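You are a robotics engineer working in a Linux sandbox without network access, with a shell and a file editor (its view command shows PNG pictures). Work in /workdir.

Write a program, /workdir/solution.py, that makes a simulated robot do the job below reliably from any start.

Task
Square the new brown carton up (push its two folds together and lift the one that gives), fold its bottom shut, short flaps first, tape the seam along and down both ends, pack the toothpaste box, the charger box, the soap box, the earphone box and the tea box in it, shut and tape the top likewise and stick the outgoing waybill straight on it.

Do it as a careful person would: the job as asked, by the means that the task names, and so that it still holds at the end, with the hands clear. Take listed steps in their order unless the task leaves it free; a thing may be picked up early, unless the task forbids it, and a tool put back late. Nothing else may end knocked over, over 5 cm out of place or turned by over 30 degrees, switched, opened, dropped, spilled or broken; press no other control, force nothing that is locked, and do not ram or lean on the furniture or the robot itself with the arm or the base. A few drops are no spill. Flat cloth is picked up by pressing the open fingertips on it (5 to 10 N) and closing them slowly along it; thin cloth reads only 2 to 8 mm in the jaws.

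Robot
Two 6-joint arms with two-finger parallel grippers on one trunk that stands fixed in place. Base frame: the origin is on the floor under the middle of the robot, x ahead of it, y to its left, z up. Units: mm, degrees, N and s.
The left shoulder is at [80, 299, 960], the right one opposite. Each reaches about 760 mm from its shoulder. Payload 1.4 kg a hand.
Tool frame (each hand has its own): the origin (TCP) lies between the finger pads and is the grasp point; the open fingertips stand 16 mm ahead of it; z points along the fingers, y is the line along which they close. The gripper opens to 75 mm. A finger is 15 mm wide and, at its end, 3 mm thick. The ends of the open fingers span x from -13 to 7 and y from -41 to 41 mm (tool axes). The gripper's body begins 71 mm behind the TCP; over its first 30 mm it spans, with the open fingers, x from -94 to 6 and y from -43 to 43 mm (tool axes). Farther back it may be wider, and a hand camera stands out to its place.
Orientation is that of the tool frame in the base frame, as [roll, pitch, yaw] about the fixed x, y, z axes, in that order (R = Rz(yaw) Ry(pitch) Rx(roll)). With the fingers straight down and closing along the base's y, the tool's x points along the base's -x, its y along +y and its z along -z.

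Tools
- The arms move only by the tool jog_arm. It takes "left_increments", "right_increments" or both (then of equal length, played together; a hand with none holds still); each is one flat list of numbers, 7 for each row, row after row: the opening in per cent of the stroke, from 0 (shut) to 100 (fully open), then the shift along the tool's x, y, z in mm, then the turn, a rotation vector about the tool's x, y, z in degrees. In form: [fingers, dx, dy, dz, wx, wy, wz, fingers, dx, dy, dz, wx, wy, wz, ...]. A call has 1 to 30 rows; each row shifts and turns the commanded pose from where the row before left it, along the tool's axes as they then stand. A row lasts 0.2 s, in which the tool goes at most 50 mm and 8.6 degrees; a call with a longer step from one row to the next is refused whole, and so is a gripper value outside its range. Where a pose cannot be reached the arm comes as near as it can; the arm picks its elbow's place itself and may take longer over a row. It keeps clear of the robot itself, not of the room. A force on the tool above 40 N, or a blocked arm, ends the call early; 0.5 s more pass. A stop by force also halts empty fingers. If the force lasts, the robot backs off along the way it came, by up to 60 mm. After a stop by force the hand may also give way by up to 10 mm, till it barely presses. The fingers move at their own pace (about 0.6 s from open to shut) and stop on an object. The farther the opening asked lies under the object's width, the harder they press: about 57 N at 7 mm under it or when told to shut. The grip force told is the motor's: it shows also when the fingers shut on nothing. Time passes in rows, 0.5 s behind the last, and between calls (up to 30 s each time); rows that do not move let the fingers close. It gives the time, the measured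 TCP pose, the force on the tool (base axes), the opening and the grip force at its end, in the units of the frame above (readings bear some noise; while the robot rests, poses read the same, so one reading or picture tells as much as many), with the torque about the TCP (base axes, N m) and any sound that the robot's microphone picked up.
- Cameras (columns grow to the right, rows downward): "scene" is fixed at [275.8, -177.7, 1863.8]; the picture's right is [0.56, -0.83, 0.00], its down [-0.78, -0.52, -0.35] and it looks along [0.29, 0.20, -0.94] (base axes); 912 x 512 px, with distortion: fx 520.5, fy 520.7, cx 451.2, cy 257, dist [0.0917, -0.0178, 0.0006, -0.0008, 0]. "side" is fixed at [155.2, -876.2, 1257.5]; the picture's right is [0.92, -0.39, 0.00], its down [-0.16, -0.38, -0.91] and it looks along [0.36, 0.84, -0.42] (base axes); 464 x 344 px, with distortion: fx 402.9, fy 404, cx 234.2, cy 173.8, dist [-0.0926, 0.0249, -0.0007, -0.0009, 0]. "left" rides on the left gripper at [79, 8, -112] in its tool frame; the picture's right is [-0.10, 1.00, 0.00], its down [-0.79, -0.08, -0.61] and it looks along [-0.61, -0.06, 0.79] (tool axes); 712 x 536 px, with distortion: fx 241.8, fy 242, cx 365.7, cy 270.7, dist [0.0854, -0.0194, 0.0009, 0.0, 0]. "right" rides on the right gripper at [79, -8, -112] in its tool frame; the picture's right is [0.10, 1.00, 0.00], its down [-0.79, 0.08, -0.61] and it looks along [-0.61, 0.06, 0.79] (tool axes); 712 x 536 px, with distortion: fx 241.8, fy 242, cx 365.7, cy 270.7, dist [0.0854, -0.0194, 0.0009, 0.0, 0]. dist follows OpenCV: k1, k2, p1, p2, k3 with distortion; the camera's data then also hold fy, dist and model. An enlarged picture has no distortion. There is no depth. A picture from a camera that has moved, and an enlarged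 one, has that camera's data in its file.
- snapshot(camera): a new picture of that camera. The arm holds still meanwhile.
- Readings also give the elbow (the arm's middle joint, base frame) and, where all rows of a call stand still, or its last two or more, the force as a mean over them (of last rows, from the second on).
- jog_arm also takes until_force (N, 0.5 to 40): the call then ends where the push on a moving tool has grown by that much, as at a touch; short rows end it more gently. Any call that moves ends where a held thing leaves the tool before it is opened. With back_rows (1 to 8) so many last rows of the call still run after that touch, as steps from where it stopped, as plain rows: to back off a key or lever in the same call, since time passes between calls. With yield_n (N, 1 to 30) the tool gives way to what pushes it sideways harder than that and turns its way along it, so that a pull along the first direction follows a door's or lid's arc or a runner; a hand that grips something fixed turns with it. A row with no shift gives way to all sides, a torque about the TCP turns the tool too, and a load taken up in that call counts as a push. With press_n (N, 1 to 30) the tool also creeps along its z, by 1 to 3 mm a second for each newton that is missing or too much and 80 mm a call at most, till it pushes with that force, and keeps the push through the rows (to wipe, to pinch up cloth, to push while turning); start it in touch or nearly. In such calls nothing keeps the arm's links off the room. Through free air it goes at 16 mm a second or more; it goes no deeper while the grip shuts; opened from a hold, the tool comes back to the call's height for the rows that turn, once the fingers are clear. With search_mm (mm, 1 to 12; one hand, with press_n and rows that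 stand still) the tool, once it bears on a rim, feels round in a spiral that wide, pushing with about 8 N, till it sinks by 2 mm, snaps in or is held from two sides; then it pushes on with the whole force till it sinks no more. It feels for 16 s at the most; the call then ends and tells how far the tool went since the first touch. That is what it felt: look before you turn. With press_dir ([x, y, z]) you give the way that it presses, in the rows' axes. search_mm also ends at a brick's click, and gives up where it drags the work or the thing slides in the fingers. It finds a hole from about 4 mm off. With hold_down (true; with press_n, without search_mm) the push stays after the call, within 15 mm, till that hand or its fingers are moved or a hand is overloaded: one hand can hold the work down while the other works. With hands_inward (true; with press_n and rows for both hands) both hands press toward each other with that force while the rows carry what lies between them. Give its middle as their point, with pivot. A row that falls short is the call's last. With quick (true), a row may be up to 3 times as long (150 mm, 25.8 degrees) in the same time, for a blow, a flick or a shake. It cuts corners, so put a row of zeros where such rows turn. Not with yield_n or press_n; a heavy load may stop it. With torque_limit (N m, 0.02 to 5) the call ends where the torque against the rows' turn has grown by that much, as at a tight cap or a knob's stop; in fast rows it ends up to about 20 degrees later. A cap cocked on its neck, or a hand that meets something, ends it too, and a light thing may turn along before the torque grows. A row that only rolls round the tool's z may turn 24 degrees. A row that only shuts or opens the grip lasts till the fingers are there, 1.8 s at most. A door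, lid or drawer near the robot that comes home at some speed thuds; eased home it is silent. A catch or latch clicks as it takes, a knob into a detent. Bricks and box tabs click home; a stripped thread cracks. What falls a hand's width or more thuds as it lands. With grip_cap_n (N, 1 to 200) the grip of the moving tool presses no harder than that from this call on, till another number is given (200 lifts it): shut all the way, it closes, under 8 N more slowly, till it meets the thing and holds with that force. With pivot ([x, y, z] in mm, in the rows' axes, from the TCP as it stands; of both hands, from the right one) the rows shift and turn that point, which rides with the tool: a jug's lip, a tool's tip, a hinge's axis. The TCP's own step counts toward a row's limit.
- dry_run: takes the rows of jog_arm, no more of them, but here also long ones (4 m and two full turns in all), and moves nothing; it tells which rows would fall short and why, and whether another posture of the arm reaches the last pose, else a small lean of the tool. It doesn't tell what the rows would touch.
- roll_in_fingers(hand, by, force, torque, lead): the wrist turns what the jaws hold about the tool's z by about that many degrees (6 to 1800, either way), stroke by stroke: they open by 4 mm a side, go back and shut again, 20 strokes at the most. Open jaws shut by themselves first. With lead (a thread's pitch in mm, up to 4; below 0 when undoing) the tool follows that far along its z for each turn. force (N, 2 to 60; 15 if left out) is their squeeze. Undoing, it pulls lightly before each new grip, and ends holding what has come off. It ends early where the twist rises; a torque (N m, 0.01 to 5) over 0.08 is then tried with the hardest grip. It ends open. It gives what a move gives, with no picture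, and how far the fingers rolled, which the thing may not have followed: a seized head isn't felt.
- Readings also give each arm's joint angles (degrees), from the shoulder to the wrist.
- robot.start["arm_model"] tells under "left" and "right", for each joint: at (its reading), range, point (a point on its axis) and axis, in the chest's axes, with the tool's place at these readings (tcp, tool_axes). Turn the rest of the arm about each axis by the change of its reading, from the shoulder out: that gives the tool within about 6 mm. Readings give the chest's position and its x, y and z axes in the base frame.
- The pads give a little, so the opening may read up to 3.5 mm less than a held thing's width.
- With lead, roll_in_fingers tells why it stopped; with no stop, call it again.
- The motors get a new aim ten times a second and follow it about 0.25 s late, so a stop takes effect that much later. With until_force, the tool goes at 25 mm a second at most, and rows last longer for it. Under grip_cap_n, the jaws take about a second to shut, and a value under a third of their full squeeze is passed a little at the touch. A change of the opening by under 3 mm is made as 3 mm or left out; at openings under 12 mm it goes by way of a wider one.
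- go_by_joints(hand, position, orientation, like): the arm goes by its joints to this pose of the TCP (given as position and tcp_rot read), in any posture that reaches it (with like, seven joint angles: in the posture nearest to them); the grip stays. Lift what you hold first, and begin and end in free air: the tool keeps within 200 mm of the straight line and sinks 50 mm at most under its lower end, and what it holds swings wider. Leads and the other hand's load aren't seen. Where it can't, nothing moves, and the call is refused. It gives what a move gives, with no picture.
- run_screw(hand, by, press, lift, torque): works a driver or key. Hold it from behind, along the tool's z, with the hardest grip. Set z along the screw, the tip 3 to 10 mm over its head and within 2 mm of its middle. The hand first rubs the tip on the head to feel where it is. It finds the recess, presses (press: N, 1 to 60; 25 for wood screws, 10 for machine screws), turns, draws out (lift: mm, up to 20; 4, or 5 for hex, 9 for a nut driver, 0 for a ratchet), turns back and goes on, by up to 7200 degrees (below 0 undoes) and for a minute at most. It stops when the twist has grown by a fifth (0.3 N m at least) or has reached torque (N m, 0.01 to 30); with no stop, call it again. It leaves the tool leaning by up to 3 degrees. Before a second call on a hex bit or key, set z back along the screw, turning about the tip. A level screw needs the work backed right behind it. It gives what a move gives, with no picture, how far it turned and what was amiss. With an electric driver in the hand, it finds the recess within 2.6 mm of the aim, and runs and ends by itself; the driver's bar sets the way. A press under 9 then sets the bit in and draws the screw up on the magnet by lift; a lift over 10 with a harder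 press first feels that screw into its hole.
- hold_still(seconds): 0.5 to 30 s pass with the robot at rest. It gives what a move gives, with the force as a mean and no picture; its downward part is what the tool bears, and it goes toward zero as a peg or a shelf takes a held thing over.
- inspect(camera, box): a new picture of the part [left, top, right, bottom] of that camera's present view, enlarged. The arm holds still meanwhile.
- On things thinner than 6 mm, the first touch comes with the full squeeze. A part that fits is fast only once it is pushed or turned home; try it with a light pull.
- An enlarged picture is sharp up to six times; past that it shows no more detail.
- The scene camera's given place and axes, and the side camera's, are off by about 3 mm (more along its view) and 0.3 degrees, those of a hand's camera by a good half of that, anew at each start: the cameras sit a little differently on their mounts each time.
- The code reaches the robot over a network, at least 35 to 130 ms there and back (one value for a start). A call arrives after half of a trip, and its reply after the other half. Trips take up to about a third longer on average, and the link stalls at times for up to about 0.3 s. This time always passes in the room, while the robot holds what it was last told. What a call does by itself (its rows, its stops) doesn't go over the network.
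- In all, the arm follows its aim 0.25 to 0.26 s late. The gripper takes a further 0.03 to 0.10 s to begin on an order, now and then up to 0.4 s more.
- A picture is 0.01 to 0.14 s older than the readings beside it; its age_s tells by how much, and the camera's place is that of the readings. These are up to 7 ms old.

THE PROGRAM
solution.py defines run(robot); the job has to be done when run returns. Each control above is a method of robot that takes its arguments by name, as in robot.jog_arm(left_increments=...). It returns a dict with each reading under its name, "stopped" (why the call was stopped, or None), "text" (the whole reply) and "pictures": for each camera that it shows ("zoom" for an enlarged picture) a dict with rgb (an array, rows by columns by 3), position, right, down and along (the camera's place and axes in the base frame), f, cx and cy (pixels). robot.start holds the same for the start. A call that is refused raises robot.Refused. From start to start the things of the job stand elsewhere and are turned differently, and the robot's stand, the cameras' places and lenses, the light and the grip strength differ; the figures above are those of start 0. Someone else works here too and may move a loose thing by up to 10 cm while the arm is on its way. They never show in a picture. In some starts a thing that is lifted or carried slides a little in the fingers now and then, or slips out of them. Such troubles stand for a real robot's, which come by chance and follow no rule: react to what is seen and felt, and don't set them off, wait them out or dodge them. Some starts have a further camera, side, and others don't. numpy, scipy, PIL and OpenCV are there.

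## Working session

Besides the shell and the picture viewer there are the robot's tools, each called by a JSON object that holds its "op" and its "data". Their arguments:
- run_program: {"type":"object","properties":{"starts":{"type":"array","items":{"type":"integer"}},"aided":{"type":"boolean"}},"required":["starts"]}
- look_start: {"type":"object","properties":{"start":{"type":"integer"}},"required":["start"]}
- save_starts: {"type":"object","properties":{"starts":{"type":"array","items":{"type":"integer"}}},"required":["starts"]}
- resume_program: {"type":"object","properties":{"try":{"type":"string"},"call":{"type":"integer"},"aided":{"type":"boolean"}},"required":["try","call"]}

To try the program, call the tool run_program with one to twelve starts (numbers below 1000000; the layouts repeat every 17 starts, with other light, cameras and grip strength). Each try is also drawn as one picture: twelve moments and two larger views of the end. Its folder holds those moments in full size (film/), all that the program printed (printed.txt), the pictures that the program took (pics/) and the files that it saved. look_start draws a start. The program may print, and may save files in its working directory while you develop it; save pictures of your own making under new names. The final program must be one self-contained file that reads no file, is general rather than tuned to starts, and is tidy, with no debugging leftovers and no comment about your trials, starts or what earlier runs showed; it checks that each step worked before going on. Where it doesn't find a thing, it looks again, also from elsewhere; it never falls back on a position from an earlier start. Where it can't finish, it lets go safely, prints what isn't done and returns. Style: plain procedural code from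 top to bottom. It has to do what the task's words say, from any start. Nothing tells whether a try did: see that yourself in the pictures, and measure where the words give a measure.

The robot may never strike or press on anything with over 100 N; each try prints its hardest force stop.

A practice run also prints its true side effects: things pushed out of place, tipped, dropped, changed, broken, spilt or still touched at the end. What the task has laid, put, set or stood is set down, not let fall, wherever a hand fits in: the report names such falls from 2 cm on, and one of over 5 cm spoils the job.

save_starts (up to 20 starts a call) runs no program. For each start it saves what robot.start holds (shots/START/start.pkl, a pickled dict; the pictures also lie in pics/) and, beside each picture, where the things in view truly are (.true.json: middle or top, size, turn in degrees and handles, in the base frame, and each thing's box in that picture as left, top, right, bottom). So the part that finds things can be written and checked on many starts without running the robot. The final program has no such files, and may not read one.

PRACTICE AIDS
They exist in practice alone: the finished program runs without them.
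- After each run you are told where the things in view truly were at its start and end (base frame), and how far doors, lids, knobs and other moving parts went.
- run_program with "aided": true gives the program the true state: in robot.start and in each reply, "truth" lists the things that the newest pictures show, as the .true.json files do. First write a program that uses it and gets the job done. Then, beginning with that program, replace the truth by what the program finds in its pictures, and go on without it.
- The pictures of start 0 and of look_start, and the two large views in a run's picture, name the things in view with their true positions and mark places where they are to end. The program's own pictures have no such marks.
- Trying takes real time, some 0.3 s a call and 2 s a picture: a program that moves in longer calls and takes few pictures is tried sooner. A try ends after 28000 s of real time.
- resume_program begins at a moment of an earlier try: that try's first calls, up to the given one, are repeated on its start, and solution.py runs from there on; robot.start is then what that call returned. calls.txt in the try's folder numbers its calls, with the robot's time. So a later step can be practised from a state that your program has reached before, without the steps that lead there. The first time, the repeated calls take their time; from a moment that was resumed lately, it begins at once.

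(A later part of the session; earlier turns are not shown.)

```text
truly, parts that move: new brown carton right bottom flap turns from 90 (shut) to 0 (open) degrees: -0 at the start, -0.2 to 141.6 on the way, 80.9 at the end; new brown carton back bottom flap turns from 90 (shut) to 0 (open) degrees: 0 at the start, -10 to 11.2 on the way, 0.3 at the end; new brown carton left bottom flap turns from 90 (shut) to 0 (open) degrees: 0 at the start, 0 to 151.3 on the way, 91.6 at the end; new brown carton front bottom flap turns from 90 (shut) to 0 (open) degrees: 0 at the start, 0 to 0.6 on the way, 0.5 at the end; new brown carton back wall turns from 90 (shut) to 0 (open) degrees: 178 at the start, 45 to 178 on the way, 89.2 at the end; new brown carton left wall turns from 90 (shut) to 0 (open) degrees: 2 at the start, 2 to 109.3 on the way, 90.8 at the end; door lever turns from 0 (shut) to 40 (open) degrees: -0 at the start, -0 to -0 on the way, -0 at the end; new brown carton back top flap turns from 90 (shut) to 0 (open) degrees: 0 at the start, -0.1 to 1.8 on the way, 1.5 at the end
STEP 6 fold the right bottom flap | cuts 10 retries 6 | Stopped: stopped in row 1 (left hand): the arm was blocked; the commanded pose is now the measured one.

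start 1022: the program ran to its end; ended at 1745 s after 1319 calls; force stops 0; side effects: none; picture: runs/155_start1022/film.png
truly, at the start (base frame, mm): toothpaste box middle [387.0, 363.0, 767.0], turned 108.0 degrees; new brown carton inside top [465.0, 152.0, 828.0], turned -91.0 degrees; charger box middle [661.0, 464.0, 767.0], turned -62.0 degrees; soap box middle [537.0, 459.0, 765.0], turned -123.0 degrees; earphone box middle [710.0, 148.0, 764.0], turned 177.0 degrees; tea box middle [566.0, 330.0, 770.0], turned 38.0 degrees; outgoing waybill middle [380.0, -389.0, 825.0], turned -87.0 degrees; new brown carton back bottom flap middle [417.0, 3.0, 761.0], turned to 0.0 degrees (shut 90.0, open 0.0); new brown carton right bottom flap middle [420.0, -32.0, 754.0], turned to -0.0 degrees (shut 90.0, open 0.0); new brown carton back wall middle [506.0, 1.0, 761.0], turned to 178.0 degrees (shut 90.0, open 0.0); new brown carton right wall middle [505.0, -35.0, 754.0], turned to 2.0 degrees (shut 90.0, open 0.0); new brown carton left bottom flap middle [425.0, 188.0, 758.0], turned to 0.0 degrees (shut 90.0, open 0.0); new brown carton front bottom flap middle [421.0, 153.0, 752.0], turned to 0.0 degrees (shut 90.0, open 0.0); door lever middle [189.0, 622.0, 1021.0], turned to -0.0 degrees (shut 0.0, open 40.0); new brown carton left wall middle [510.0, 186.0, 758.0], turned to 2.0 degrees (shut 90.0, open 0.0); new brown carton back top flap middle [595.0, -2.0, 761.0], turned to 0.0 degrees (shut 90.0, open 0.0)
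truly, at the end (base frame, mm): new brown carton middle [467.0, 16.0, 802.0], turned -41.0 degrees; toothpaste box middle [456.0, -33.0, 774.0], turned 139.0 degrees; new brown carton inside top [417.0, -42.0, 758.0], turned -41.0 degrees; charger box middle [661.0, 464.0, 767.0], turned -62.0 degrees; soap box middle [443.0, -106.0, 772.0], turned 140.0 degrees; earphone box middle [382.0, -56.0, 770.0], turned -38.0 degrees; tea box middle [566.0, 330.0, 770.0], turned 38.0 degrees; outgoing waybill middle [380.0, -389.0, 825.0], turned -87.0 degrees; new brown carton back top flap middle [369.0, -101.0, 891.0], turned to 0.6 degrees (shut 90.0, open 0.0); door lever middle [189.0, 622.0, 1021.0], turned to -0.0 degrees (shut 0.0, open 40.0); label feeder middle [416.0, -387.0, 787.0], turned -87.0 degrees; new brown carton left top flap middle [333.0, 30.0, 887.0], turned to 0.9 degrees (shut 90.0, open 0.0); new brown carton back wall middle [368.0, -102.0, 802.0], turned to 90.8 degrees (shut 90.0, open 0.0); new brown carton left wall middle [333.0, 30.0, 802.0], turned to 89.2 degrees (shut 90.0, open 0.0); new brown carton right top flap middle [503.0, -115.0, 887.0], turned to -0.1 degrees (shut 90.0, open 0.0); new brown carton back bottom flap middle [393.0, -73.0, 752.0], turned to 90.1 degrees (shut 90.0, open 0.0)
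truly, parts that move: new brown carton back bottom flap turns from 90 (shut) to 0 (open) degrees: 0 at the start, -10.9 to 90.4 on the way, 90.1 at the end; new brown carton right bottom flap turns from 90 (shut) to 0 (open) degrees: -0 at the start, -0.1 to 148.7 on the way, 89.9 at the end; new brown carton back wall turns from 90 (shut) to 0 (open) degrees: 178 at the start, 45 to 178 on the way, 90.8 at the end; new brown carton right wall turns from 90 (shut) to 0 (open) degrees: 2 at the start, 2 to 135 on the way, 89.2 at the end; new brown carton left bottom flap turns from 90 (shut) to 0 (open) degrees: 0 at the start, 0 to 151 on the way, 89.9 at the end; new brown carton front bottom flap turns from 90 (shut) to 0 (open) degrees: 0 at the start, -0.1 to 90.5 on the way, 90.2 at the end; door lever turns from 0 (shut) to 40 (open) degrees: -0 at the start, -0 to -0 on the way, -0 at the end; new brown carton left wall turns from 90 (shut) to 0 (open) degrees: 2 at the start, 2 to 111.5 on the way, 89.2 at the end
STEP 14 pack the earphone box | cuts 0 retries 9 | Stopped: the earphone box is not to be seen.

start 1095: the program ran to its end; ended at 1566 s after 1378 calls; force stops 1, the hardest at 40 N; side effects: none; picture: runs/155_start1095/film.png
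truly, at the start (base frame, mm): new brown carton middle [351.0, 118.0, 752.0], turned -98.0 degrees; toothpaste box middle [257.0, 386.0, 767.0], turned 73.0 degrees; new brown carton inside top [307.0, 124.0, 828.0], turned -98.0 degrees; charger box middle [368.0, 294.0, 767.0], turned 155.0 degrees; soap box middle [396.0, 424.0, 765.0], turned -115.0 degrees; earphone box middle [592.0, 277.0, 764.0], turned -49.0 degrees; tea box middle [546.0, 425.0, 770.0], turned 71.0 degrees; outgoing waybill middle [471.0, -422.0, 825.0], turned -103.0 degrees; new brown carton back bottom flap middle [242.0, -18.0, 761.0], turned to 0.0 degrees (shut 90.0, open 0.0); new brown carton back wall middle [330.0, -31.0, 761.0], turned to 178.0 degrees (shut 90.0, open 0.0); new brown carton right bottom flap middle [241.0, -53.0, 754.0], turned to -0.0 degrees (shut 90.0, open 0.0); new brown carton right wall middle [325.0, -66.0, 754.0], turned to 2.0 degrees (shut 90.0, open 0.0); new brown carton back top flap middle [418.0, -43.0, 761.0], turned to 0.0 degrees (shut 90.0, open 0.0); new brown carton front bottom flap middle [263.0, 130.0, 752.0], turned to 0.0 degrees (shut 90.0, open 0.0); new brown carton left bottom flap middle [272.0, 165.0, 758.0], turned to 0.0 degrees (shut 90.0, open 0.0); new brown carton left wall middle [356.0, 153.0, 758.0], turned to 2.0 degrees (shut 90.0, open 0.0)
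truly, at the end (base frame, mm): new brown carton middle [467.0, -16.0, 802.0], turned -134.0 degrees; earphone box middle [346.0, 18.0, 801.0], turned -134.0 degrees; outgoing waybill middle [439.0, 14.0, 855.0], turned -44.0 degrees; blue tape gun middle [367.0, -252.0, 779.0], turned 5.0 degrees; door lever middle [39.0, 572.0, 1021.0], turned to -0.0 degrees (shut 0.0, open 40.0); new brown carton back wall middle [355.0, 89.0, 802.0], turned to 91.4 degrees (shut 90.0, open 0.0); new brown carton back top flap middle [382.0, 62.0, 853.0], turned to 89.7 degrees (shut 90.0, open 0.0); new brown carton right wall middle [333.0, -43.0, 802.0], turned to 88.6 degrees (shut 90.0, open 0.0); new brown carton right top flap middle [359.0, -16.0, 849.0], turned to 90.0 degrees (shut 90.0, open 0.0); new brown carton left top flap middle [463.0, 89.0, 849.0], turned to 90.6 degrees (shut 90.0, open 0.0); new brown carton left wall middle [489.0, 117.0, 802.0], turned to 88.6 degrees (shut 90.0, open 0.0); label feeder middle [507.0, -430.0, 787.0], turned -103.0 degrees; new brown carton front top flap middle [440.0, 11.0, 853.0], turned to 90.3 degrees (shut 90.0, open 0.0); new brown carton right bottom flap middle [359.0, -16.0, 755.0], turned to 89.7 degrees (shut 90.0, open 0.0)
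truly, parts that move: new brown carton back bottom flap turns from 90 (shut) to 0 (open) degrees: 0 at the start, -11.9 to 90.4 on the way, 90.1 at the end; new brown carton back wall turns from 90 (shut) to 0 (open) degrees: 178 at the start, 45 to 178 on the way, 91.4 at the end; new brown carton right bottom flap turns from 90 (shut) to 0 (open) degrees: -0 at the start, -0 to 140.5 on the way, 89.7 at the end; new brown carton right wall turns from 90 (shut) to 0 (open) degrees: 2 at the start, 2 to 135 on the way, 88.6 at the end; new brown carton back top flap turns from 90 (shut) to 0 (open) degrees: 0 at the start, -7.7 to 90.4 on the way, 89.7 at the end; new brown carton front bottom flap turns from 90 (shut) to 0 (open) degrees: 0 at the start, 0 to 90.4 on the way, 90 at the end; new brown carton left bottom flap turns from 90 (shut) to 0 (open) degrees: 0 at the start, 0 to 149.7 on the way, 89.7 at the end; new brown carton left wall turns from 90 (shut) to 0 (open) degrees: 2 at the start, 2 to 108.9 on the way, 88.6 at the end
STEP 23 have the waybill straight | cuts 1 retries 0 | Done.

start 1117: the program ran to its end; ended at 1726 s after 1493 calls; force stops 0; side effects: none; picture: runs/155_start1117/film.png
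truly, at the start (base frame, mm): new brown carton middle [400.0, 10.0, 752.0], turned -90.0 degrees; toothpaste box middle [410.0, 199.0, 767.0], turned -15.0 degrees; new brown carton inside top [355.0, 10.0, 828.0], turned -90.0 degrees; charger box middle [437.0, 389.0, 767.0], turned -44.0 degrees; soap box middle [403.0, 290.0, 765.0], turned 5.0 degrees; earphone box middle [576.0, 178.0, 764.0], turned 97.0 degrees; tea box middle [312.0, 344.0, 770.0], turned -112.0 degrees; outgoing waybill middle [390.0, -505.0, 825.0], turned -90.0 degrees; new brown carton back bottom flap middle [311.0, -140.0, 761.0], turned to 0.0 degrees (shut 90.0, open 0.0); new brown carton back wall middle [400.0, -140.0, 761.0], turned to 178.0 degrees (shut 90.0, open 0.0); new brown carton right bottom flap middle [315.0, -175.0, 754.0], turned to -0.0 degrees (shut 90.0, open 0.0); new brown carton right wall middle [400.0, -175.0, 754.0], turned to 2.0 degrees (shut 90.0, open 0.0); new brown carton front bottom flap middle [311.0, 10.0, 752.0], turned to 0.0 degrees (shut 90.0, open 0.0); new brown carton left bottom flap middle [315.0, 45.0, 758.0], turned to 0.0 degrees (shut 90.0, open 0.0); new brown carton left wall middle [400.0, 45.0, 758.0], turned to 2.0 degrees (shut 90.0, open 0.0); new brown carton back top flap middle [489.0, -140.0, 761.0], turned to 0.0 degrees (shut 90.0, open 0.0)
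truly, at the end (base frame, mm): new brown carton middle [476.0, -13.0, 802.0], turned -132.0 degrees; earphone box middle [357.0, 19.0, 801.0], turned 48.0 degrees; tea box middle [426.0, 0.0, 811.0], turned -132.0 degrees; outgoing waybill middle [445.0, 13.0, 855.0], turned -42.0 degrees; door lever middle [89.0, 472.0, 1021.0], turned to -0.0 degrees (shut 0.0, open 40.0); new brown carton back wall middle [361.0, 90.0, 802.0], turned to 90.5 degrees (shut 90.0, open 0.0); new brown carton back top flap middle [389.0, 64.0, 853.0], turned to 89.6 degrees (shut 90.0, open 0.0); blue tape gun middle [438.0, -358.0, 779.0], turned 8.0 degrees; new brown carton right wall middle [343.0, -44.0, 802.0], turned to 89.5 degrees (shut 90.0, open 0.0); new brown carton right top flap middle [369.0, -16.0, 849.0], turned to 90.0 degrees (shut 90.0, open 0.0); new brown carton left top flap middle [468.0, 93.0, 849.0], turned to 90.7 degrees (shut 90.0, open 0.0); label feeder middle [426.0, -505.0, 787.0], turned -90.0 degrees; new brown carton left wall middle [494.0, 121.0, 802.0], turned to 89.5 degrees (shut 90.0, open 0.0); new brown carton front top flap middle [447.0, 13.0, 853.0], turned to 90.3 degrees (shut 90.0, open 0.0); new brown carton right bottom flap middle [369.0, -16.0, 755.0], turned to 89.7 degrees (shut 90.0, open 0.0); door middle [-200.0, 472.0, 999.0], turned to 0.0 degrees (shut 0.0, open 100.0)
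truly, parts that move: new brown carton back bottom flap turns from 90 (shut) to 0 (open) degrees: 0 at the start, -10 to 90.4 on the way, 90 at the end; new brown carton back wall turns from 90 (shut) to 0 (open) degrees: 178 at the start, 45 to 178 on the way, 90.5 at the end; new brown carton right bottom flap turns from 90 (shut) to 0 (open) degrees: -0 at the start, -0 to 144.5 on the way, 89.7 at the end; new brown carton right wall turns from 90 (shut) to 0 (open) degrees: 2 at the start, 2 to 135 on the way, 89.5 at the end; new brown carton front bottom flap turns from 90 (shut) to 0 (open) degrees: 0 at the start, 0 to 90.4 on the way, 90 at the end; new brown carton left bottom flap turns from 90 (shut) to 0 (open) degrees: 0 at the start, -0.2 to 150.5 on the way, 89.7 at the end; new brown carton left wall turns from 90 (shut) to 0 (open) degrees: 2 at the start, 2 to 108.3 on the way, 89.5 at the end; new brown carton back top flap turns from 90 (shut) to 0 (open) degrees: 0 at the start, -9.9 to 90.4 on the way, 89.6 at the end
STEP 23 have the waybill straight | cuts 0 retries 2 | Done.

start 1041: the program ran to its end; ended at 1406 s after 1164 calls; force stops 0; side effects: send soap was dropped, not set down; soap box was let fall 8 cm into its place; picture: runs/155_start1041/film.png
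truly, at the start (base frame, mm): new brown carton middle [405.0, 90.0, 752.0], turned -77.0 degrees; toothpaste box middle [390.0, 443.0, 767.0], turned 91.0 degrees; new brown carton inside top [362.0, 80.0, 828.0], turned -77.0 degrees; charger box middle [570.0, 260.0, 767.0], turned -102.0 degrees; soap box middle [353.0, 283.0, 765.0], turned 115.0 degrees; earphone box middle [509.0, 402.0, 764.0], turned 91.0 degrees; tea box middle [612.0, 418.0, 770.0], turned -145.0 degrees; outgoing waybill middle [386.0, -434.0, 825.0], turned -78.0 degrees; new brown carton back bottom flap middle [353.0, -76.0, 761.0], turned to 0.0 degrees (shut 90.0, open 0.0); new brown carton front bottom flap middle [319.0, 69.0, 752.0], turned to 0.0 degrees (shut 90.0, open 0.0); new brown carton left bottom flap middle [314.0, 104.0, 758.0], turned to 0.0 degrees (shut 90.0, open 0.0); new brown carton right bottom flap middle [365.0, -110.0, 754.0], turned to -0.0 degrees (shut 90.0, open 0.0); new brown carton back wall middle [440.0, -56.0, 761.0], turned to 178.0 degrees (shut 90.0, open 0.0); new brown carton left wall middle [397.0, 124.0, 758.0], turned to 2.0 degrees (shut 90.0, open 0.0); new brown carton right wall middle [448.0, -90.0, 754.0], turned to 2.0 degrees (shut 90.0, open 0.0); new brown carton back top flap middle [526.0, -35.0, 761.0], turned to 0.0 degrees (shut 90.0, open 0.0)
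truly, at the end (base frame, mm): new brown carton middle [461.0, 9.0, 802.0], turned -39.0 degrees; toothpaste box middle [449.0, -34.0, 774.0], turned -39.0 degrees; new brown carton inside top [412.0, -51.0, 758.0], turned -39.0 degrees; charger box middle [376.0, -59.0, 773.0], turned -37.0 degrees; soap box middle [315.0, 221.0, 776.0], turned -157.0 degrees; earphone box middle [509.0, 402.0, 764.0], turned 91.0 degrees; tea box middle [612.0, 418.0, 770.0], turned -145.0 degrees; outgoing waybill middle [386.0, -434.0, 825.0], turned -78.0 degrees; new brown carton back top flap middle [363.0, -109.0, 891.0], turned to 0.9 degrees (shut 90.0, open 0.0); door lever middle [89.0, 572.0, 1021.0], turned to -0.0 degrees (shut 0.0, open 40.0); new brown carton back wall middle [363.0, -110.0, 802.0], turned to 90.0 degrees (shut 90.0, open 0.0); new brown carton left top flap middle [326.0, 20.0, 887.0], turned to 0.9 degrees (shut 90.0, open 0.0); label feeder middle [421.0, -426.0, 787.0], turned -78.0 degrees; new brown carton right top flap middle [498.0, -122.0, 887.0], turned to 0.0 degrees (shut 90.0, open 0.0); new brown carton left wall middle [325.0, 20.0, 802.0], turned to 90.0 degrees (shut 90.0, open 0.0); new brown carton back bottom flap middle [387.0, -80.0, 752.0], turned to 90.1 degrees (shut 90.0, open 0.0)
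truly, parts that move: new brown carton back bottom flap turns from 90 (shut) to 0 (open) degrees: 0 at the start, -10.5 to 90.4 on the way, 90.1 at the end; new brown carton front bottom flap turns from 90 (shut) to 0 (open) degrees: 0 at the start, 0 to 90.4 on the way, 90.2 at the end; new brown carton left bottom flap turns from 90 (shut) to 0 (open) degrees: 0 at the start, 0 to 150 on the way, 89.9 at the end; new brown carton right bottom flap turns from 90 (shut) to 0 (open) degrees: -0 at the start, -0 to 141.6 on the way, 89.9 at the end; new brown carton back wall turns from 90 (shut) to 0 (open) degrees: 178 at the start, 45 to 178 on the way, 90 at the end; new brown carton left wall turns from 90 (shut) to 0 (open) degrees: 2 at the start, 2 to 105.6 on the way, 90 at the end; new brown carton right wall turns from 90 (shut) to 0 (open) degrees: 2 at the start, 2 to 135 on the way, 90 at the end; new brown carton back top flap turns from 90 (shut) to 0 (open) degrees: 0 at the start, -0.3 to 3.5 on the way, 0.9 at the end
STEP 13 pack the soap box | cuts 1 retries 7 | Stopped: the soap box is not to be seen.

start 1018: the program ran to its end; ended at 1761 s after 1453 calls; force stops 0; side effects: none; picture: runs/155_start1018/film.png
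truly, at the start (base frame, mm): new brown carton middle [382.0, 56.0, 752.0], turned -83.0 degrees; toothpaste box middle [326.0, 326.0, 767.0], turned -137.0 degrees; new brown carton inside top [338.0, 51.0, 828.0], turned -83.0 degrees; charger box middle [459.0, 268.0, 767.0], turned 134.0 degrees; soap box middle [463.0, 440.0, 765.0], turned 146.0 degrees; earphone box middle [587.0, 210.0, 764.0], turned -173.0 degrees; tea box middle [592.0, 393.0, 770.0], turned 4.0 degrees; outgoing waybill middle [456.0, -478.0, 825.0], turned -85.0 degrees; new brown carton back bottom flap middle [311.0, -103.0, 761.0], turned to 0.0 degrees (shut 90.0, open 0.0); new brown carton front bottom flap middle [294.0, 46.0, 752.0], turned to 0.0 degrees (shut 90.0, open 0.0); new brown carton left bottom flap middle [294.0, 81.0, 758.0], turned to 0.0 degrees (shut 90.0, open 0.0); new brown carton right bottom flap middle [319.0, -137.0, 754.0], turned to -0.0 degrees (shut 90.0, open 0.0); new brown carton back wall middle [400.0, -93.0, 761.0], turned to 178.0 degrees (shut 90.0, open 0.0); new brown carton left wall middle [378.0, 91.0, 758.0], turned to 2.0 degrees (shut 90.0, open 0.0); new brown carton right wall middle [404.0, -128.0, 754.0], turned to 2.0 degrees (shut 90.0, open 0.0); new brown carton back top flap middle [488.0, -83.0, 761.0], turned to 0.0 degrees (shut 90.0, open 0.0)
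truly, at the end (base frame, mm): new brown carton middle [468.0, -10.0, 802.0], turned -133.0 degrees; earphone box middle [354.0, 26.0, 801.0], turned 48.0 degrees; outgoing waybill middle [438.0, 17.0, 855.0], turned -43.0 degrees; door lever middle [89.0, 522.0, 1021.0], turned to -0.0 degrees (shut 0.0, open 40.0); new brown carton back wall middle [353.0, 92.0, 802.0], turned to 91.0 degrees (shut 90.0, open 0.0); new brown carton back top flap middle [381.0, 66.0, 853.0], turned to 89.7 degrees (shut 90.0, open 0.0); blue tape gun middle [443.0, -282.0, 779.0], turned 17.0 degrees; new brown carton right wall middle [334.0, -41.0, 802.0], turned to 89.0 degrees (shut 90.0, open 0.0); new brown carton right top flap middle [360.0, -12.0, 849.0], turned to 90.0 degrees (shut 90.0, open 0.0); new brown carton left top flap middle [461.0, 95.0, 849.0], turned to 90.0 degrees (shut 90.0, open 0.0); new brown carton left wall middle [487.0, 123.0, 802.0], turned to 89.0 degrees (shut 90.0, open 0.0); label feeder middle [492.0, -475.0, 787.0], turned -85.0 degrees; new brown carton front top flap middle [440.0, 16.0, 853.0], turned to 90.3 degrees (shut 90.0, open 0.0); new brown carton right bottom flap middle [360.0, -12.0, 755.0], turned to 89.7 degrees (shut 90.0, open 0.0); new brown carton left bottom flap middle [461.0, 95.0, 755.0], turned to 89.7 degrees (shut 90.0, open 0.0)
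truly, parts that move: new brown carton back bottom flap turns from 90 (shut) to 0 (open) degrees: 0 at the start, -11.1 to 90.4 on the way, 90 at the end; new brown carton front bottom flap turns from 90 (shut) to 0 (open) degrees: 0 at the start, 0 to 90.4 on the way, 90 at the end; new brown carton left bottom flap turns from 90 (shut) to 0 (open) degrees: 0 at the start, -0.8 to 149.6 on the way, 89.7 at the end; new brown carton right bottom flap turns from 90 (shut) to 0 (open) degrees: -0 at the start, -0.4 to 149.5 on the way, 89.7 at the end; new brown carton back wall turns from 90 (shut) to 0 (open) degrees: 178 at the start, 45 to 178 on the way, 91 at the end; new brown carton left wall turns from 90 (shut) to 0 (open) degrees: 2 at the start, 2 to 108.3 on the way, 89 at the end; new brown carton right wall turns from 90 (shut) to 0 (open) degrees: 2 at the start, 2 to 135 on the way, 89 at the end; new brown carton back top flap turns from 90 (shut) to 0 (open) degrees: 0 at the start, -5.2 to 90.3 on the way, 89.7 at the end
STEP 23 have the waybill straight | cuts 1 retries 3 | Done.

start 1105: the program ran to its end; ended at 1741 s after 1479 calls; force stops 0; side effects: none; picture: runs/155_start1105/film.png
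truly, at the start (base frame, mm): new brown carton middle [505.0, 99.0, 752.0], turned -68.0 degrees; toothpaste box middle [484.0, 305.0, 767.0], turned -7.0 degrees; new brown carton inside top [463.0, 82.0, 828.0], turned -68.0 degrees; charger box middle [617.0, 342.0, 767.0], turned -9.0 degrees; soap box middle [493.0, 398.0, 765.0], turned 154.0 degrees; earphone box middle [725.0, 379.0, 764.0], turned 6.0 degrees; tea box middle [676.0, 196.0, 770.0], turned 105.0 degrees; outgoing waybill middle [545.0, -448.0, 825.0], turned -69.0 degrees; new brown carton front bottom flap middle [422.0, 66.0, 752.0], turned to 0.0 degrees (shut 90.0, open 0.0); new brown carton left bottom flap middle [413.0, 100.0, 758.0], turned to 0.0 degrees (shut 90.0, open 0.0); new brown carton back bottom flap middle [478.0, -74.0, 761.0], turned to 0.0 degrees (shut 90.0, open 0.0); new brown carton left wall middle [492.0, 131.0, 758.0], turned to 2.0 degrees (shut 90.0, open 0.0); new brown carton right bottom flap middle [495.0, -105.0, 754.0], turned to -0.0 degrees (shut 90.0, open 0.0); new brown carton left top flap middle [571.0, 163.0, 758.0], turned to 0.0 degrees (shut 90.0, open 0.0); new brown carton back wall middle [560.0, -41.0, 761.0], turned to 178.0 degrees (shut 90.0, open 0.0); door lever middle [189.0, 572.0, 1021.0], turned to -0.0 degrees (shut 0.0, open 40.0)
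truly, at the end (base frame, mm): new brown carton middle [505.0, -4.0, 802.0], turned -130.0 degrees; new brown carton inside top [446.0, 46.0, 758.0], turned -130.0 degrees; earphone box middle [380.0, 14.0, 801.0], turned 52.0 degrees; tea box middle [453.0, 6.0, 811.0], turned -131.0 degrees; outgoing waybill middle [474.0, 23.0, 855.0], turned -39.0 degrees; door lever middle [189.0, 572.0, 1021.0], turned to -0.0 degrees (shut 0.0, open 40.0); new brown carton back wall middle [384.0, 91.0, 802.0], turned to 92.4 degrees (shut 90.0, open 0.0); new brown carton back top flap middle [413.0, 66.0, 853.0], turned to 89.7 degrees (shut 90.0, open 0.0); new brown carton right wall middle [372.0, -42.0, 802.0], turned to 87.6 degrees (shut 90.0, open 0.0); new brown carton right top flap middle [396.0, -12.0, 849.0], turned to 90.0 degrees (shut 90.0, open 0.0); new brown carton left top flap middle [493.0, 99.0, 849.0], turned to 90.2 degrees (shut 90.0, open 0.0); door middle [-100.0, 572.0, 999.0], turned to 0.0 degrees (shut 0.0, open 100.0); new brown carton left wall middle [517.0, 129.0, 802.0], turned to 87.6 degrees (shut 90.0, open 0.0); new brown carton front top flap middle [476.0, 21.0, 853.0], turned to 90.3 degrees (shut 90.0, open 0.0); new brown carton right bottom flap middle [396.0, -12.0, 755.0], turned to 89.7 degrees (shut 90.0, open 0.0); blue tape gun middle [553.0, -253.0, 779.0], turned 9.0 degrees
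truly, parts that move: new brown carton front bottom flap turns from 90 (shut) to 0 (open) degrees: 0 at the start, -1.1 to 90.4 on the way, 90 at the end; new brown carton left bottom flap turns from 90 (shut) to 0 (open) degrees: 0 at the start, -0.9 to 149.6 on the way, 89.7 at the end; new brown carton back bottom flap turns from 90 (shut) to 0 (open) degrees: 0 at the start, -10.9 to 90.4 on the way, 90 at the end; new brown carton left wall turns from 90 (shut) to 0 (open) degrees: 2 at the start, 2 to 106 on the way, 87.6 at the end; new brown carton right bottom flap turns from 90 (shut) to 0 (open) degrees: -0 at the start, -0 to 147.8 on the way, 89.7 at the end; new brown carton left top flap turns from 90 (shut) to 0 (open) degrees: 0 at the start, 0 to 151.6 on the way, 90.2 at the end; new brown carton back wall turns from 90 (shut) to 0 (open) degrees: 178 at the start, 45 to 178 on the way, 92.4 at the end; door lever turns from 0 (shut) to 40 (open) degrees: -0 at the start, -0 to -0 on the way, -0 at the end
STEP 23 have the waybill straight | cuts 0 retries 0 | Done.

start 1005: the program ran to its end; ended at 1726 s after 1550 calls; force stops 0; side effects: none; picture: runs/155_start1005/film.png
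truly, at the start (base frame, mm): new brown carton middle [509.0, 150.0, 752.0], turned -91.0 degrees; toothpaste box middle [387.0, 363.0, 767.0], turned 108.0 degrees; new brown carton inside top [465.0, 152.0, 828.0], turned -91.0 degrees; charger box middle [661.0, 464.0, 767.0], turned -62.0 degrees; soap box middle [537.0, 459.0, 765.0], turned -123.0 degrees; earphone box middle [710.0, 148.0, 764.0], turned 177.0 degrees; tea box middle [566.0, 330.0, 770.0], turned 38.0 degrees; outgoing waybill middle [380.0, -389.0, 825.0], turned -87.0 degrees; new brown carton left bottom flap middle [425.0, 188.0, 758.0], turned to 0.0 degrees (shut 90.0, open 0.0); new brown carton back bottom flap middle [417.0, 3.0, 761.0], turned to 0.0 degrees (shut 90.0, open 0.0); new brown carton right bottom flap middle [420.0, -32.0, 754.0], turned to -0.0 degrees (shut 90.0, open 0.0); new brown carton front bottom flap middle [421.0, 153.0, 752.0], turned to 0.0 degrees (shut 90.0, open 0.0); new brown carton left wall middle [510.0, 186.0, 758.0], turned to 2.0 degrees (shut 90.0, open 0.0); new brown carton back wall middle [506.0, 1.0, 761.0], turned to 178.0 degrees (shut 90.0, open 0.0); new brown carton right wall middle [505.0, -35.0, 754.0], turned to 2.0 degrees (shut 90.0, open 0.0); new brown carton left top flap middle [595.0, 184.0, 758.0], turned to 0.0 degrees (shut 90.0, open 0.0)
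truly, at the end (base frame, mm): new brown carton middle [481.0, 19.0, 802.0], turned -41.0 degrees; new brown carton inside top [430.0, -38.0, 758.0], turned -41.0 degrees; charger box middle [412.0, -58.0, 773.0], turned -42.0 degrees; soap box middle [468.0, -95.0, 794.0], turned 138.0 degrees; earphone box middle [466.0, -104.0, 824.0], turned 138.0 degrees; tea box middle [455.0, -11.0, 811.0], turned -42.0 degrees; outgoing waybill middle [380.0, -389.0, 825.0], turned -87.0 degrees; new brown carton back top flap middle [388.0, -84.0, 889.0], turned to 21.9 degrees (shut 90.0, open 0.0); door lever middle [189.0, 622.0, 1021.0], turned to -0.0 degrees (shut 0.0, open 40.0); label feeder middle [416.0, -387.0, 787.0], turned -87.0 degrees; new brown carton back wall middle [378.0, -95.0, 803.0], turned to 89.6 degrees (shut 90.0, open 0.0); new brown carton left wall middle [346.0, 36.0, 803.0], turned to 90.4 degrees (shut 90.0, open 0.0); new brown carton left top flap middle [374.0, 11.0, 850.0], turned to 90.0 degrees (shut 90.0, open 0.0); new brown carton right top flap middle [485.0, -86.0, 852.0], turned to 86.8 degrees (shut 90.0, open 0.0); new brown carton back bottom flap middle [403.0, -66.0, 752.0], turned to 89.7 degrees (shut 90.0, open 0.0); new brown carton front top flap middle [464.0, 0.0, 881.0], turned to 44.2 degrees (shut 90.0, open 0.0)
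truly, parts that move: new brown carton left bottom flap turns from 90 (shut) to 0 (open) degrees: 0 at the start, 0 to 149.9 on the way, 89.7 at the end; new brown carton back bottom flap turns from 90 (shut) to 0 (open) degrees: 0 at the start, -10.9 to 90.4 on the way, 89.7 at the end; new brown carton right bottom flap turns from 90 (shut) to 0 (open) degrees: -0 at the start, -0.3 to 150.5 on the way, 89.7 at the end; new brown carton front bottom flap turns from 90 (shut) to 0 (open) degrees: 0 at the start, 0 to 90.4 on the way, 89.7 at the end; new brown carton left wall turns from 90 (shut) to 0 (open) degrees: 2 at the start, 2 to 102.2 on the way, 90.4 at the end; new brown carton back wall turns from 90 (shut) to 0 (open) degrees: 178 at the start, 45 to 178 on the way, 89.6 at the end; new brown carton right wall turns from 90 (shut) to 0 (open) degrees: 2 at the start, 2 to 135 on the way, 90.4 at the end; new brown carton left top flap turns from 90 (shut) to 0 (open) degrees: 0 at the start, -1.4 to 151.2 on the way, 90 at the end
STEP 18 fold the long top flaps | cuts 3 retries 15 | Stopped: the flap is not between the fingers.

start 1040: the program ran to its end; ended at 1796 s after 1501 calls; force stops 0; side effects: none; picture: runs/155_start1040/film.png
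truly, at the start (base frame, mm): new brown carton middle [364.0, 23.0, 752.0], turned -71.0 degrees; toothpaste box middle [408.0, 337.0, 767.0], turned 174.0 degrees; new brown carton inside top [322.0, 9.0, 828.0], turned -71.0 degrees; charger box middle [341.0, 250.0, 767.0], turned -30.0 degrees; soap box middle [429.0, 431.0, 765.0], turned 87.0 degrees; earphone box middle [642.0, 289.0, 764.0], turned 58.0 degrees; tea box middle [592.0, 41.0, 770.0], turned 61.0 degrees; outgoing waybill middle [311.0, -490.0, 825.0], turned -94.0 degrees; label feeder middle [347.0, -492.0, 787.0], turned -94.0 degrees; blue tape gun middle [448.0, -284.0, 779.0], turned 11.0 degrees; new brown carton left wall middle [353.0, 56.0, 758.0], turned to 2.0 degrees (shut 90.0, open 0.0); new brown carton left bottom flap middle [273.0, 29.0, 758.0], turned to 0.0 degrees (shut 90.0, open 0.0); new brown carton left top flap middle [433.0, 84.0, 758.0], turned to 0.0 degrees (shut 90.0, open 0.0); new brown carton right bottom flap middle [344.0, -179.0, 754.0], turned to -0.0 degrees (shut 90.0, open 0.0); new brown carton front bottom flap middle [280.0, -5.0, 752.0], turned to 0.0 degrees (shut 90.0, open 0.0); new brown carton back bottom flap middle [329.0, -147.0, 761.0], turned to 0.0 degrees (shut 90.0, open 0.0)
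truly, at the end (base frame, mm): new brown carton middle [478.0, -16.0, 802.0], turned -126.0 degrees; earphone box middle [361.0, 8.0, 801.0], turned 55.0 degrees; tea box middle [431.0, -4.0, 811.0], turned 54.0 degrees; outgoing waybill middle [445.0, 8.0, 855.0], turned -37.0 degrees; door lever middle [89.0, 522.0, 1021.0], turned to -0.0 degrees (shut 0.0, open 40.0); label feeder middle [347.0, -492.0, 787.0], turned -94.0 degrees; new brown carton back wall middle [354.0, 75.0, 802.0], turned to 89.9 degrees (shut 90.0, open 0.0); new brown carton back top flap middle [385.0, 52.0, 853.0], turned to 89.7 degrees (shut 90.0, open 0.0); new brown carton right wall middle [350.0, -61.0, 802.0], turned to 90.1 degrees (shut 90.0, open 0.0); new brown carton right top flap middle [373.0, -30.0, 849.0], turned to 90.0 degrees (shut 90.0, open 0.0); blue tape gun middle [451.0, -284.0, 779.0], turned 10.0 degrees; new brown carton left top flap middle [460.0, 89.0, 849.0], turned to 90.0 degrees (shut 90.0, open 0.0); new brown carton left wall middle [482.0, 120.0, 802.0], turned to 90.1 degrees (shut 90.0, open 0.0); new brown carton right bottom flap middle [373.0, -30.0, 755.0], turned to 89.7 degrees (shut 90.0, open 0.0); new brown carton front top flap middle [447.0, 6.0, 853.0], turned to 90.3 degrees (shut 90.0, open 0.0)
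truly, parts that move: new brown carton left wall turns from 90 (shut) to 0 (open) degrees: 2 at the start, 2 to 106.2 on the way, 90.1 at the end; new brown carton left bottom flap turns from 90 (shut) to 0 (open) degrees: 0 at the start, -0.6 to 150.2 on the way, 89.7 at the end; new brown carton left top flap turns from 90 (shut) to 0 (open) degrees: 0 at the start, -1.5 to 138.7 on the way, 90 at the end; new brown carton right bottom flap turns from 90 (shut) to 0 (open) degrees: -0 at the start, -0 to 146.9 on the way, 89.7 at the end; new brown carton front bottom flap turns from 90 (shut) to 0 (open) degrees: 0 at the start, 0 to 90.4 on the way, 90 at the end; new brown carton back bottom flap turns from 90 (shut) to 0 (open) degrees: 0 at the start, -10.7 to 90.4 on the way, 90 at the end; door lever turns from 0 (shut) to 40 (open) degrees: -0 at the start, -0 to -0 on the way, -0 at the end; new brown carton right wall turns from 90 (shut) to 0 (open) degrees: 2 at the start, 2 to 135 on the way, 90.1 at the end
STEP 23 have the waybill straight | cuts 0 retries 1 | Done.

start 1012: the program ran to its end; ended at 1755 s after 1531 calls; force stops 0; side effects: none; picture: runs/155_start1012/film.png
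truly, at the start (base frame, mm): new brown carton middle [302.0, 110.0, 752.0], turned -77.0 degrees; toothpaste box middle [207.0, 385.0, 767.0], turned 70.0 degrees; new brown carton inside top [259.0, 100.0, 828.0], turned -77.0 degrees; charger box middle [523.0, 171.0, 767.0], turned -101.0 degrees; soap box middle [308.0, 459.0, 765.0], turned -104.0 degrees; earphone box middle [311.0, 332.0, 764.0], turned 179.0 degrees; tea box middle [420.0, 348.0, 770.0], turned 105.0 degrees; outgoing waybill middle [217.0, -445.0, 825.0], turned -86.0 degrees; new brown carton back wall middle [335.0, -36.0, 761.0], turned to 178.0 degrees (shut 90.0, open 0.0); new brown carton back bottom flap middle [249.0, -56.0, 761.0], turned to 0.0 degrees (shut 90.0, open 0.0); new brown carton right bottom flap middle [260.0, -89.0, 754.0], turned to -0.0 degrees (shut 90.0, open 0.0); new brown carton right wall middle [343.0, -71.0, 754.0], turned to 2.0 degrees (shut 90.0, open 0.0); new brown carton front bottom flap middle [216.0, 90.0, 752.0], turned to 0.0 degrees (shut 90.0, open 0.0); new brown carton left bottom flap middle [212.0, 126.0, 758.0], turned to 0.0 degrees (shut 90.0, open 0.0); new brown carton left wall middle [295.0, 144.0, 758.0], turned to 2.0 degrees (shut 90.0, open 0.0); new brown carton back top flap middle [422.0, -17.0, 761.0], turned to 0.0 degrees (shut 90.0, open 0.0)
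truly, at the end (base frame, mm): new brown carton middle [479.0, -7.0, 802.0], turned -128.0 degrees; earphone box middle [354.0, 15.0, 801.0], turned -126.0 degrees; tea box middle [429.0, 10.0, 811.0], turned -127.0 degrees; outgoing waybill middle [445.0, 19.0, 855.0], turned -39.0 degrees; label feeder middle [253.0, -442.0, 787.0], turned -86.0 degrees; blue tape gun middle [337.0, -262.0, 779.0], turned 0.0 degrees; new brown carton back wall middle [357.0, 87.0, 802.0], turned to 90.9 degrees (shut 90.0, open 0.0); new brown carton back top flap middle [387.0, 63.0, 853.0], turned to 89.7 degrees (shut 90.0, open 0.0); door lever middle [-11.0, 572.0, 1021.0], turned to -0.0 degrees (shut 0.0, open 40.0); new brown carton right wall middle [348.0, -48.0, 802.0], turned to 89.1 degrees (shut 90.0, open 0.0); new brown carton right top flap middle [372.0, -17.0, 849.0], turned to 90.0 degrees (shut 90.0, open 0.0); new brown carton left top flap middle [464.0, 98.0, 849.0], turned to 90.0 degrees (shut 90.0, open 0.0); new brown carton left wall middle [487.0, 128.0, 802.0], turned to 89.1 degrees (shut 90.0, open 0.0); new brown carton front top flap middle [449.0, 17.0, 853.0], turned to 90.3 degrees (shut 90.0, open 0.0); new brown carton right bottom flap middle [372.0, -17.0, 755.0], turned to 89.7 degrees (shut 90.0, open 0.0); folded orange t-shirt middle [348.0, -633.0, 781.0], turned -89.0 degrees
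truly, parts that move: new brown carton back wall turns from 90 (shut) to 0 (open) degrees: 178 at the start, 45 to 178 on the way, 90.9 at the end; new brown carton back bottom flap turns from 90 (shut) to 0 (open) degrees: 0 at the start, -11.5 to 90.4 on the way, 90 at the end; new brown carton right bottom flap turns from 90 (shut) to 0 (open) degrees: -0 at the start, -1.3 to 149.3 on the way, 89.7 at the end; new brown carton right wall turns from 90 (shut) to 0 (open) degrees: 2 at the start, 2 to 135 on the way, 89.1 at the end; new brown carton front bottom flap turns from 90 (shut) to 0 (open) degrees: 0 at the start, 0 to 90.4 on the way, 90 at the end; new brown carton left bottom flap turns from 90 (shut) to 0 (open) degrees: 0 at the start, 0 to 149.5 on the way, 89.7 at the end; new brown carton left wall turns from 90 (shut) to 0 (open) degrees: 2 at the start, 2 to 112.8 on the way, 89.1 at the end; new brown carton back top flap turns from 90 (shut) to 0 (open) degrees: 0 at the start, -6.1 to 90.3 on the way, 89.7 at the end
STEP 23 have the waybill straight | cuts 0 retries 2 | Done.
```

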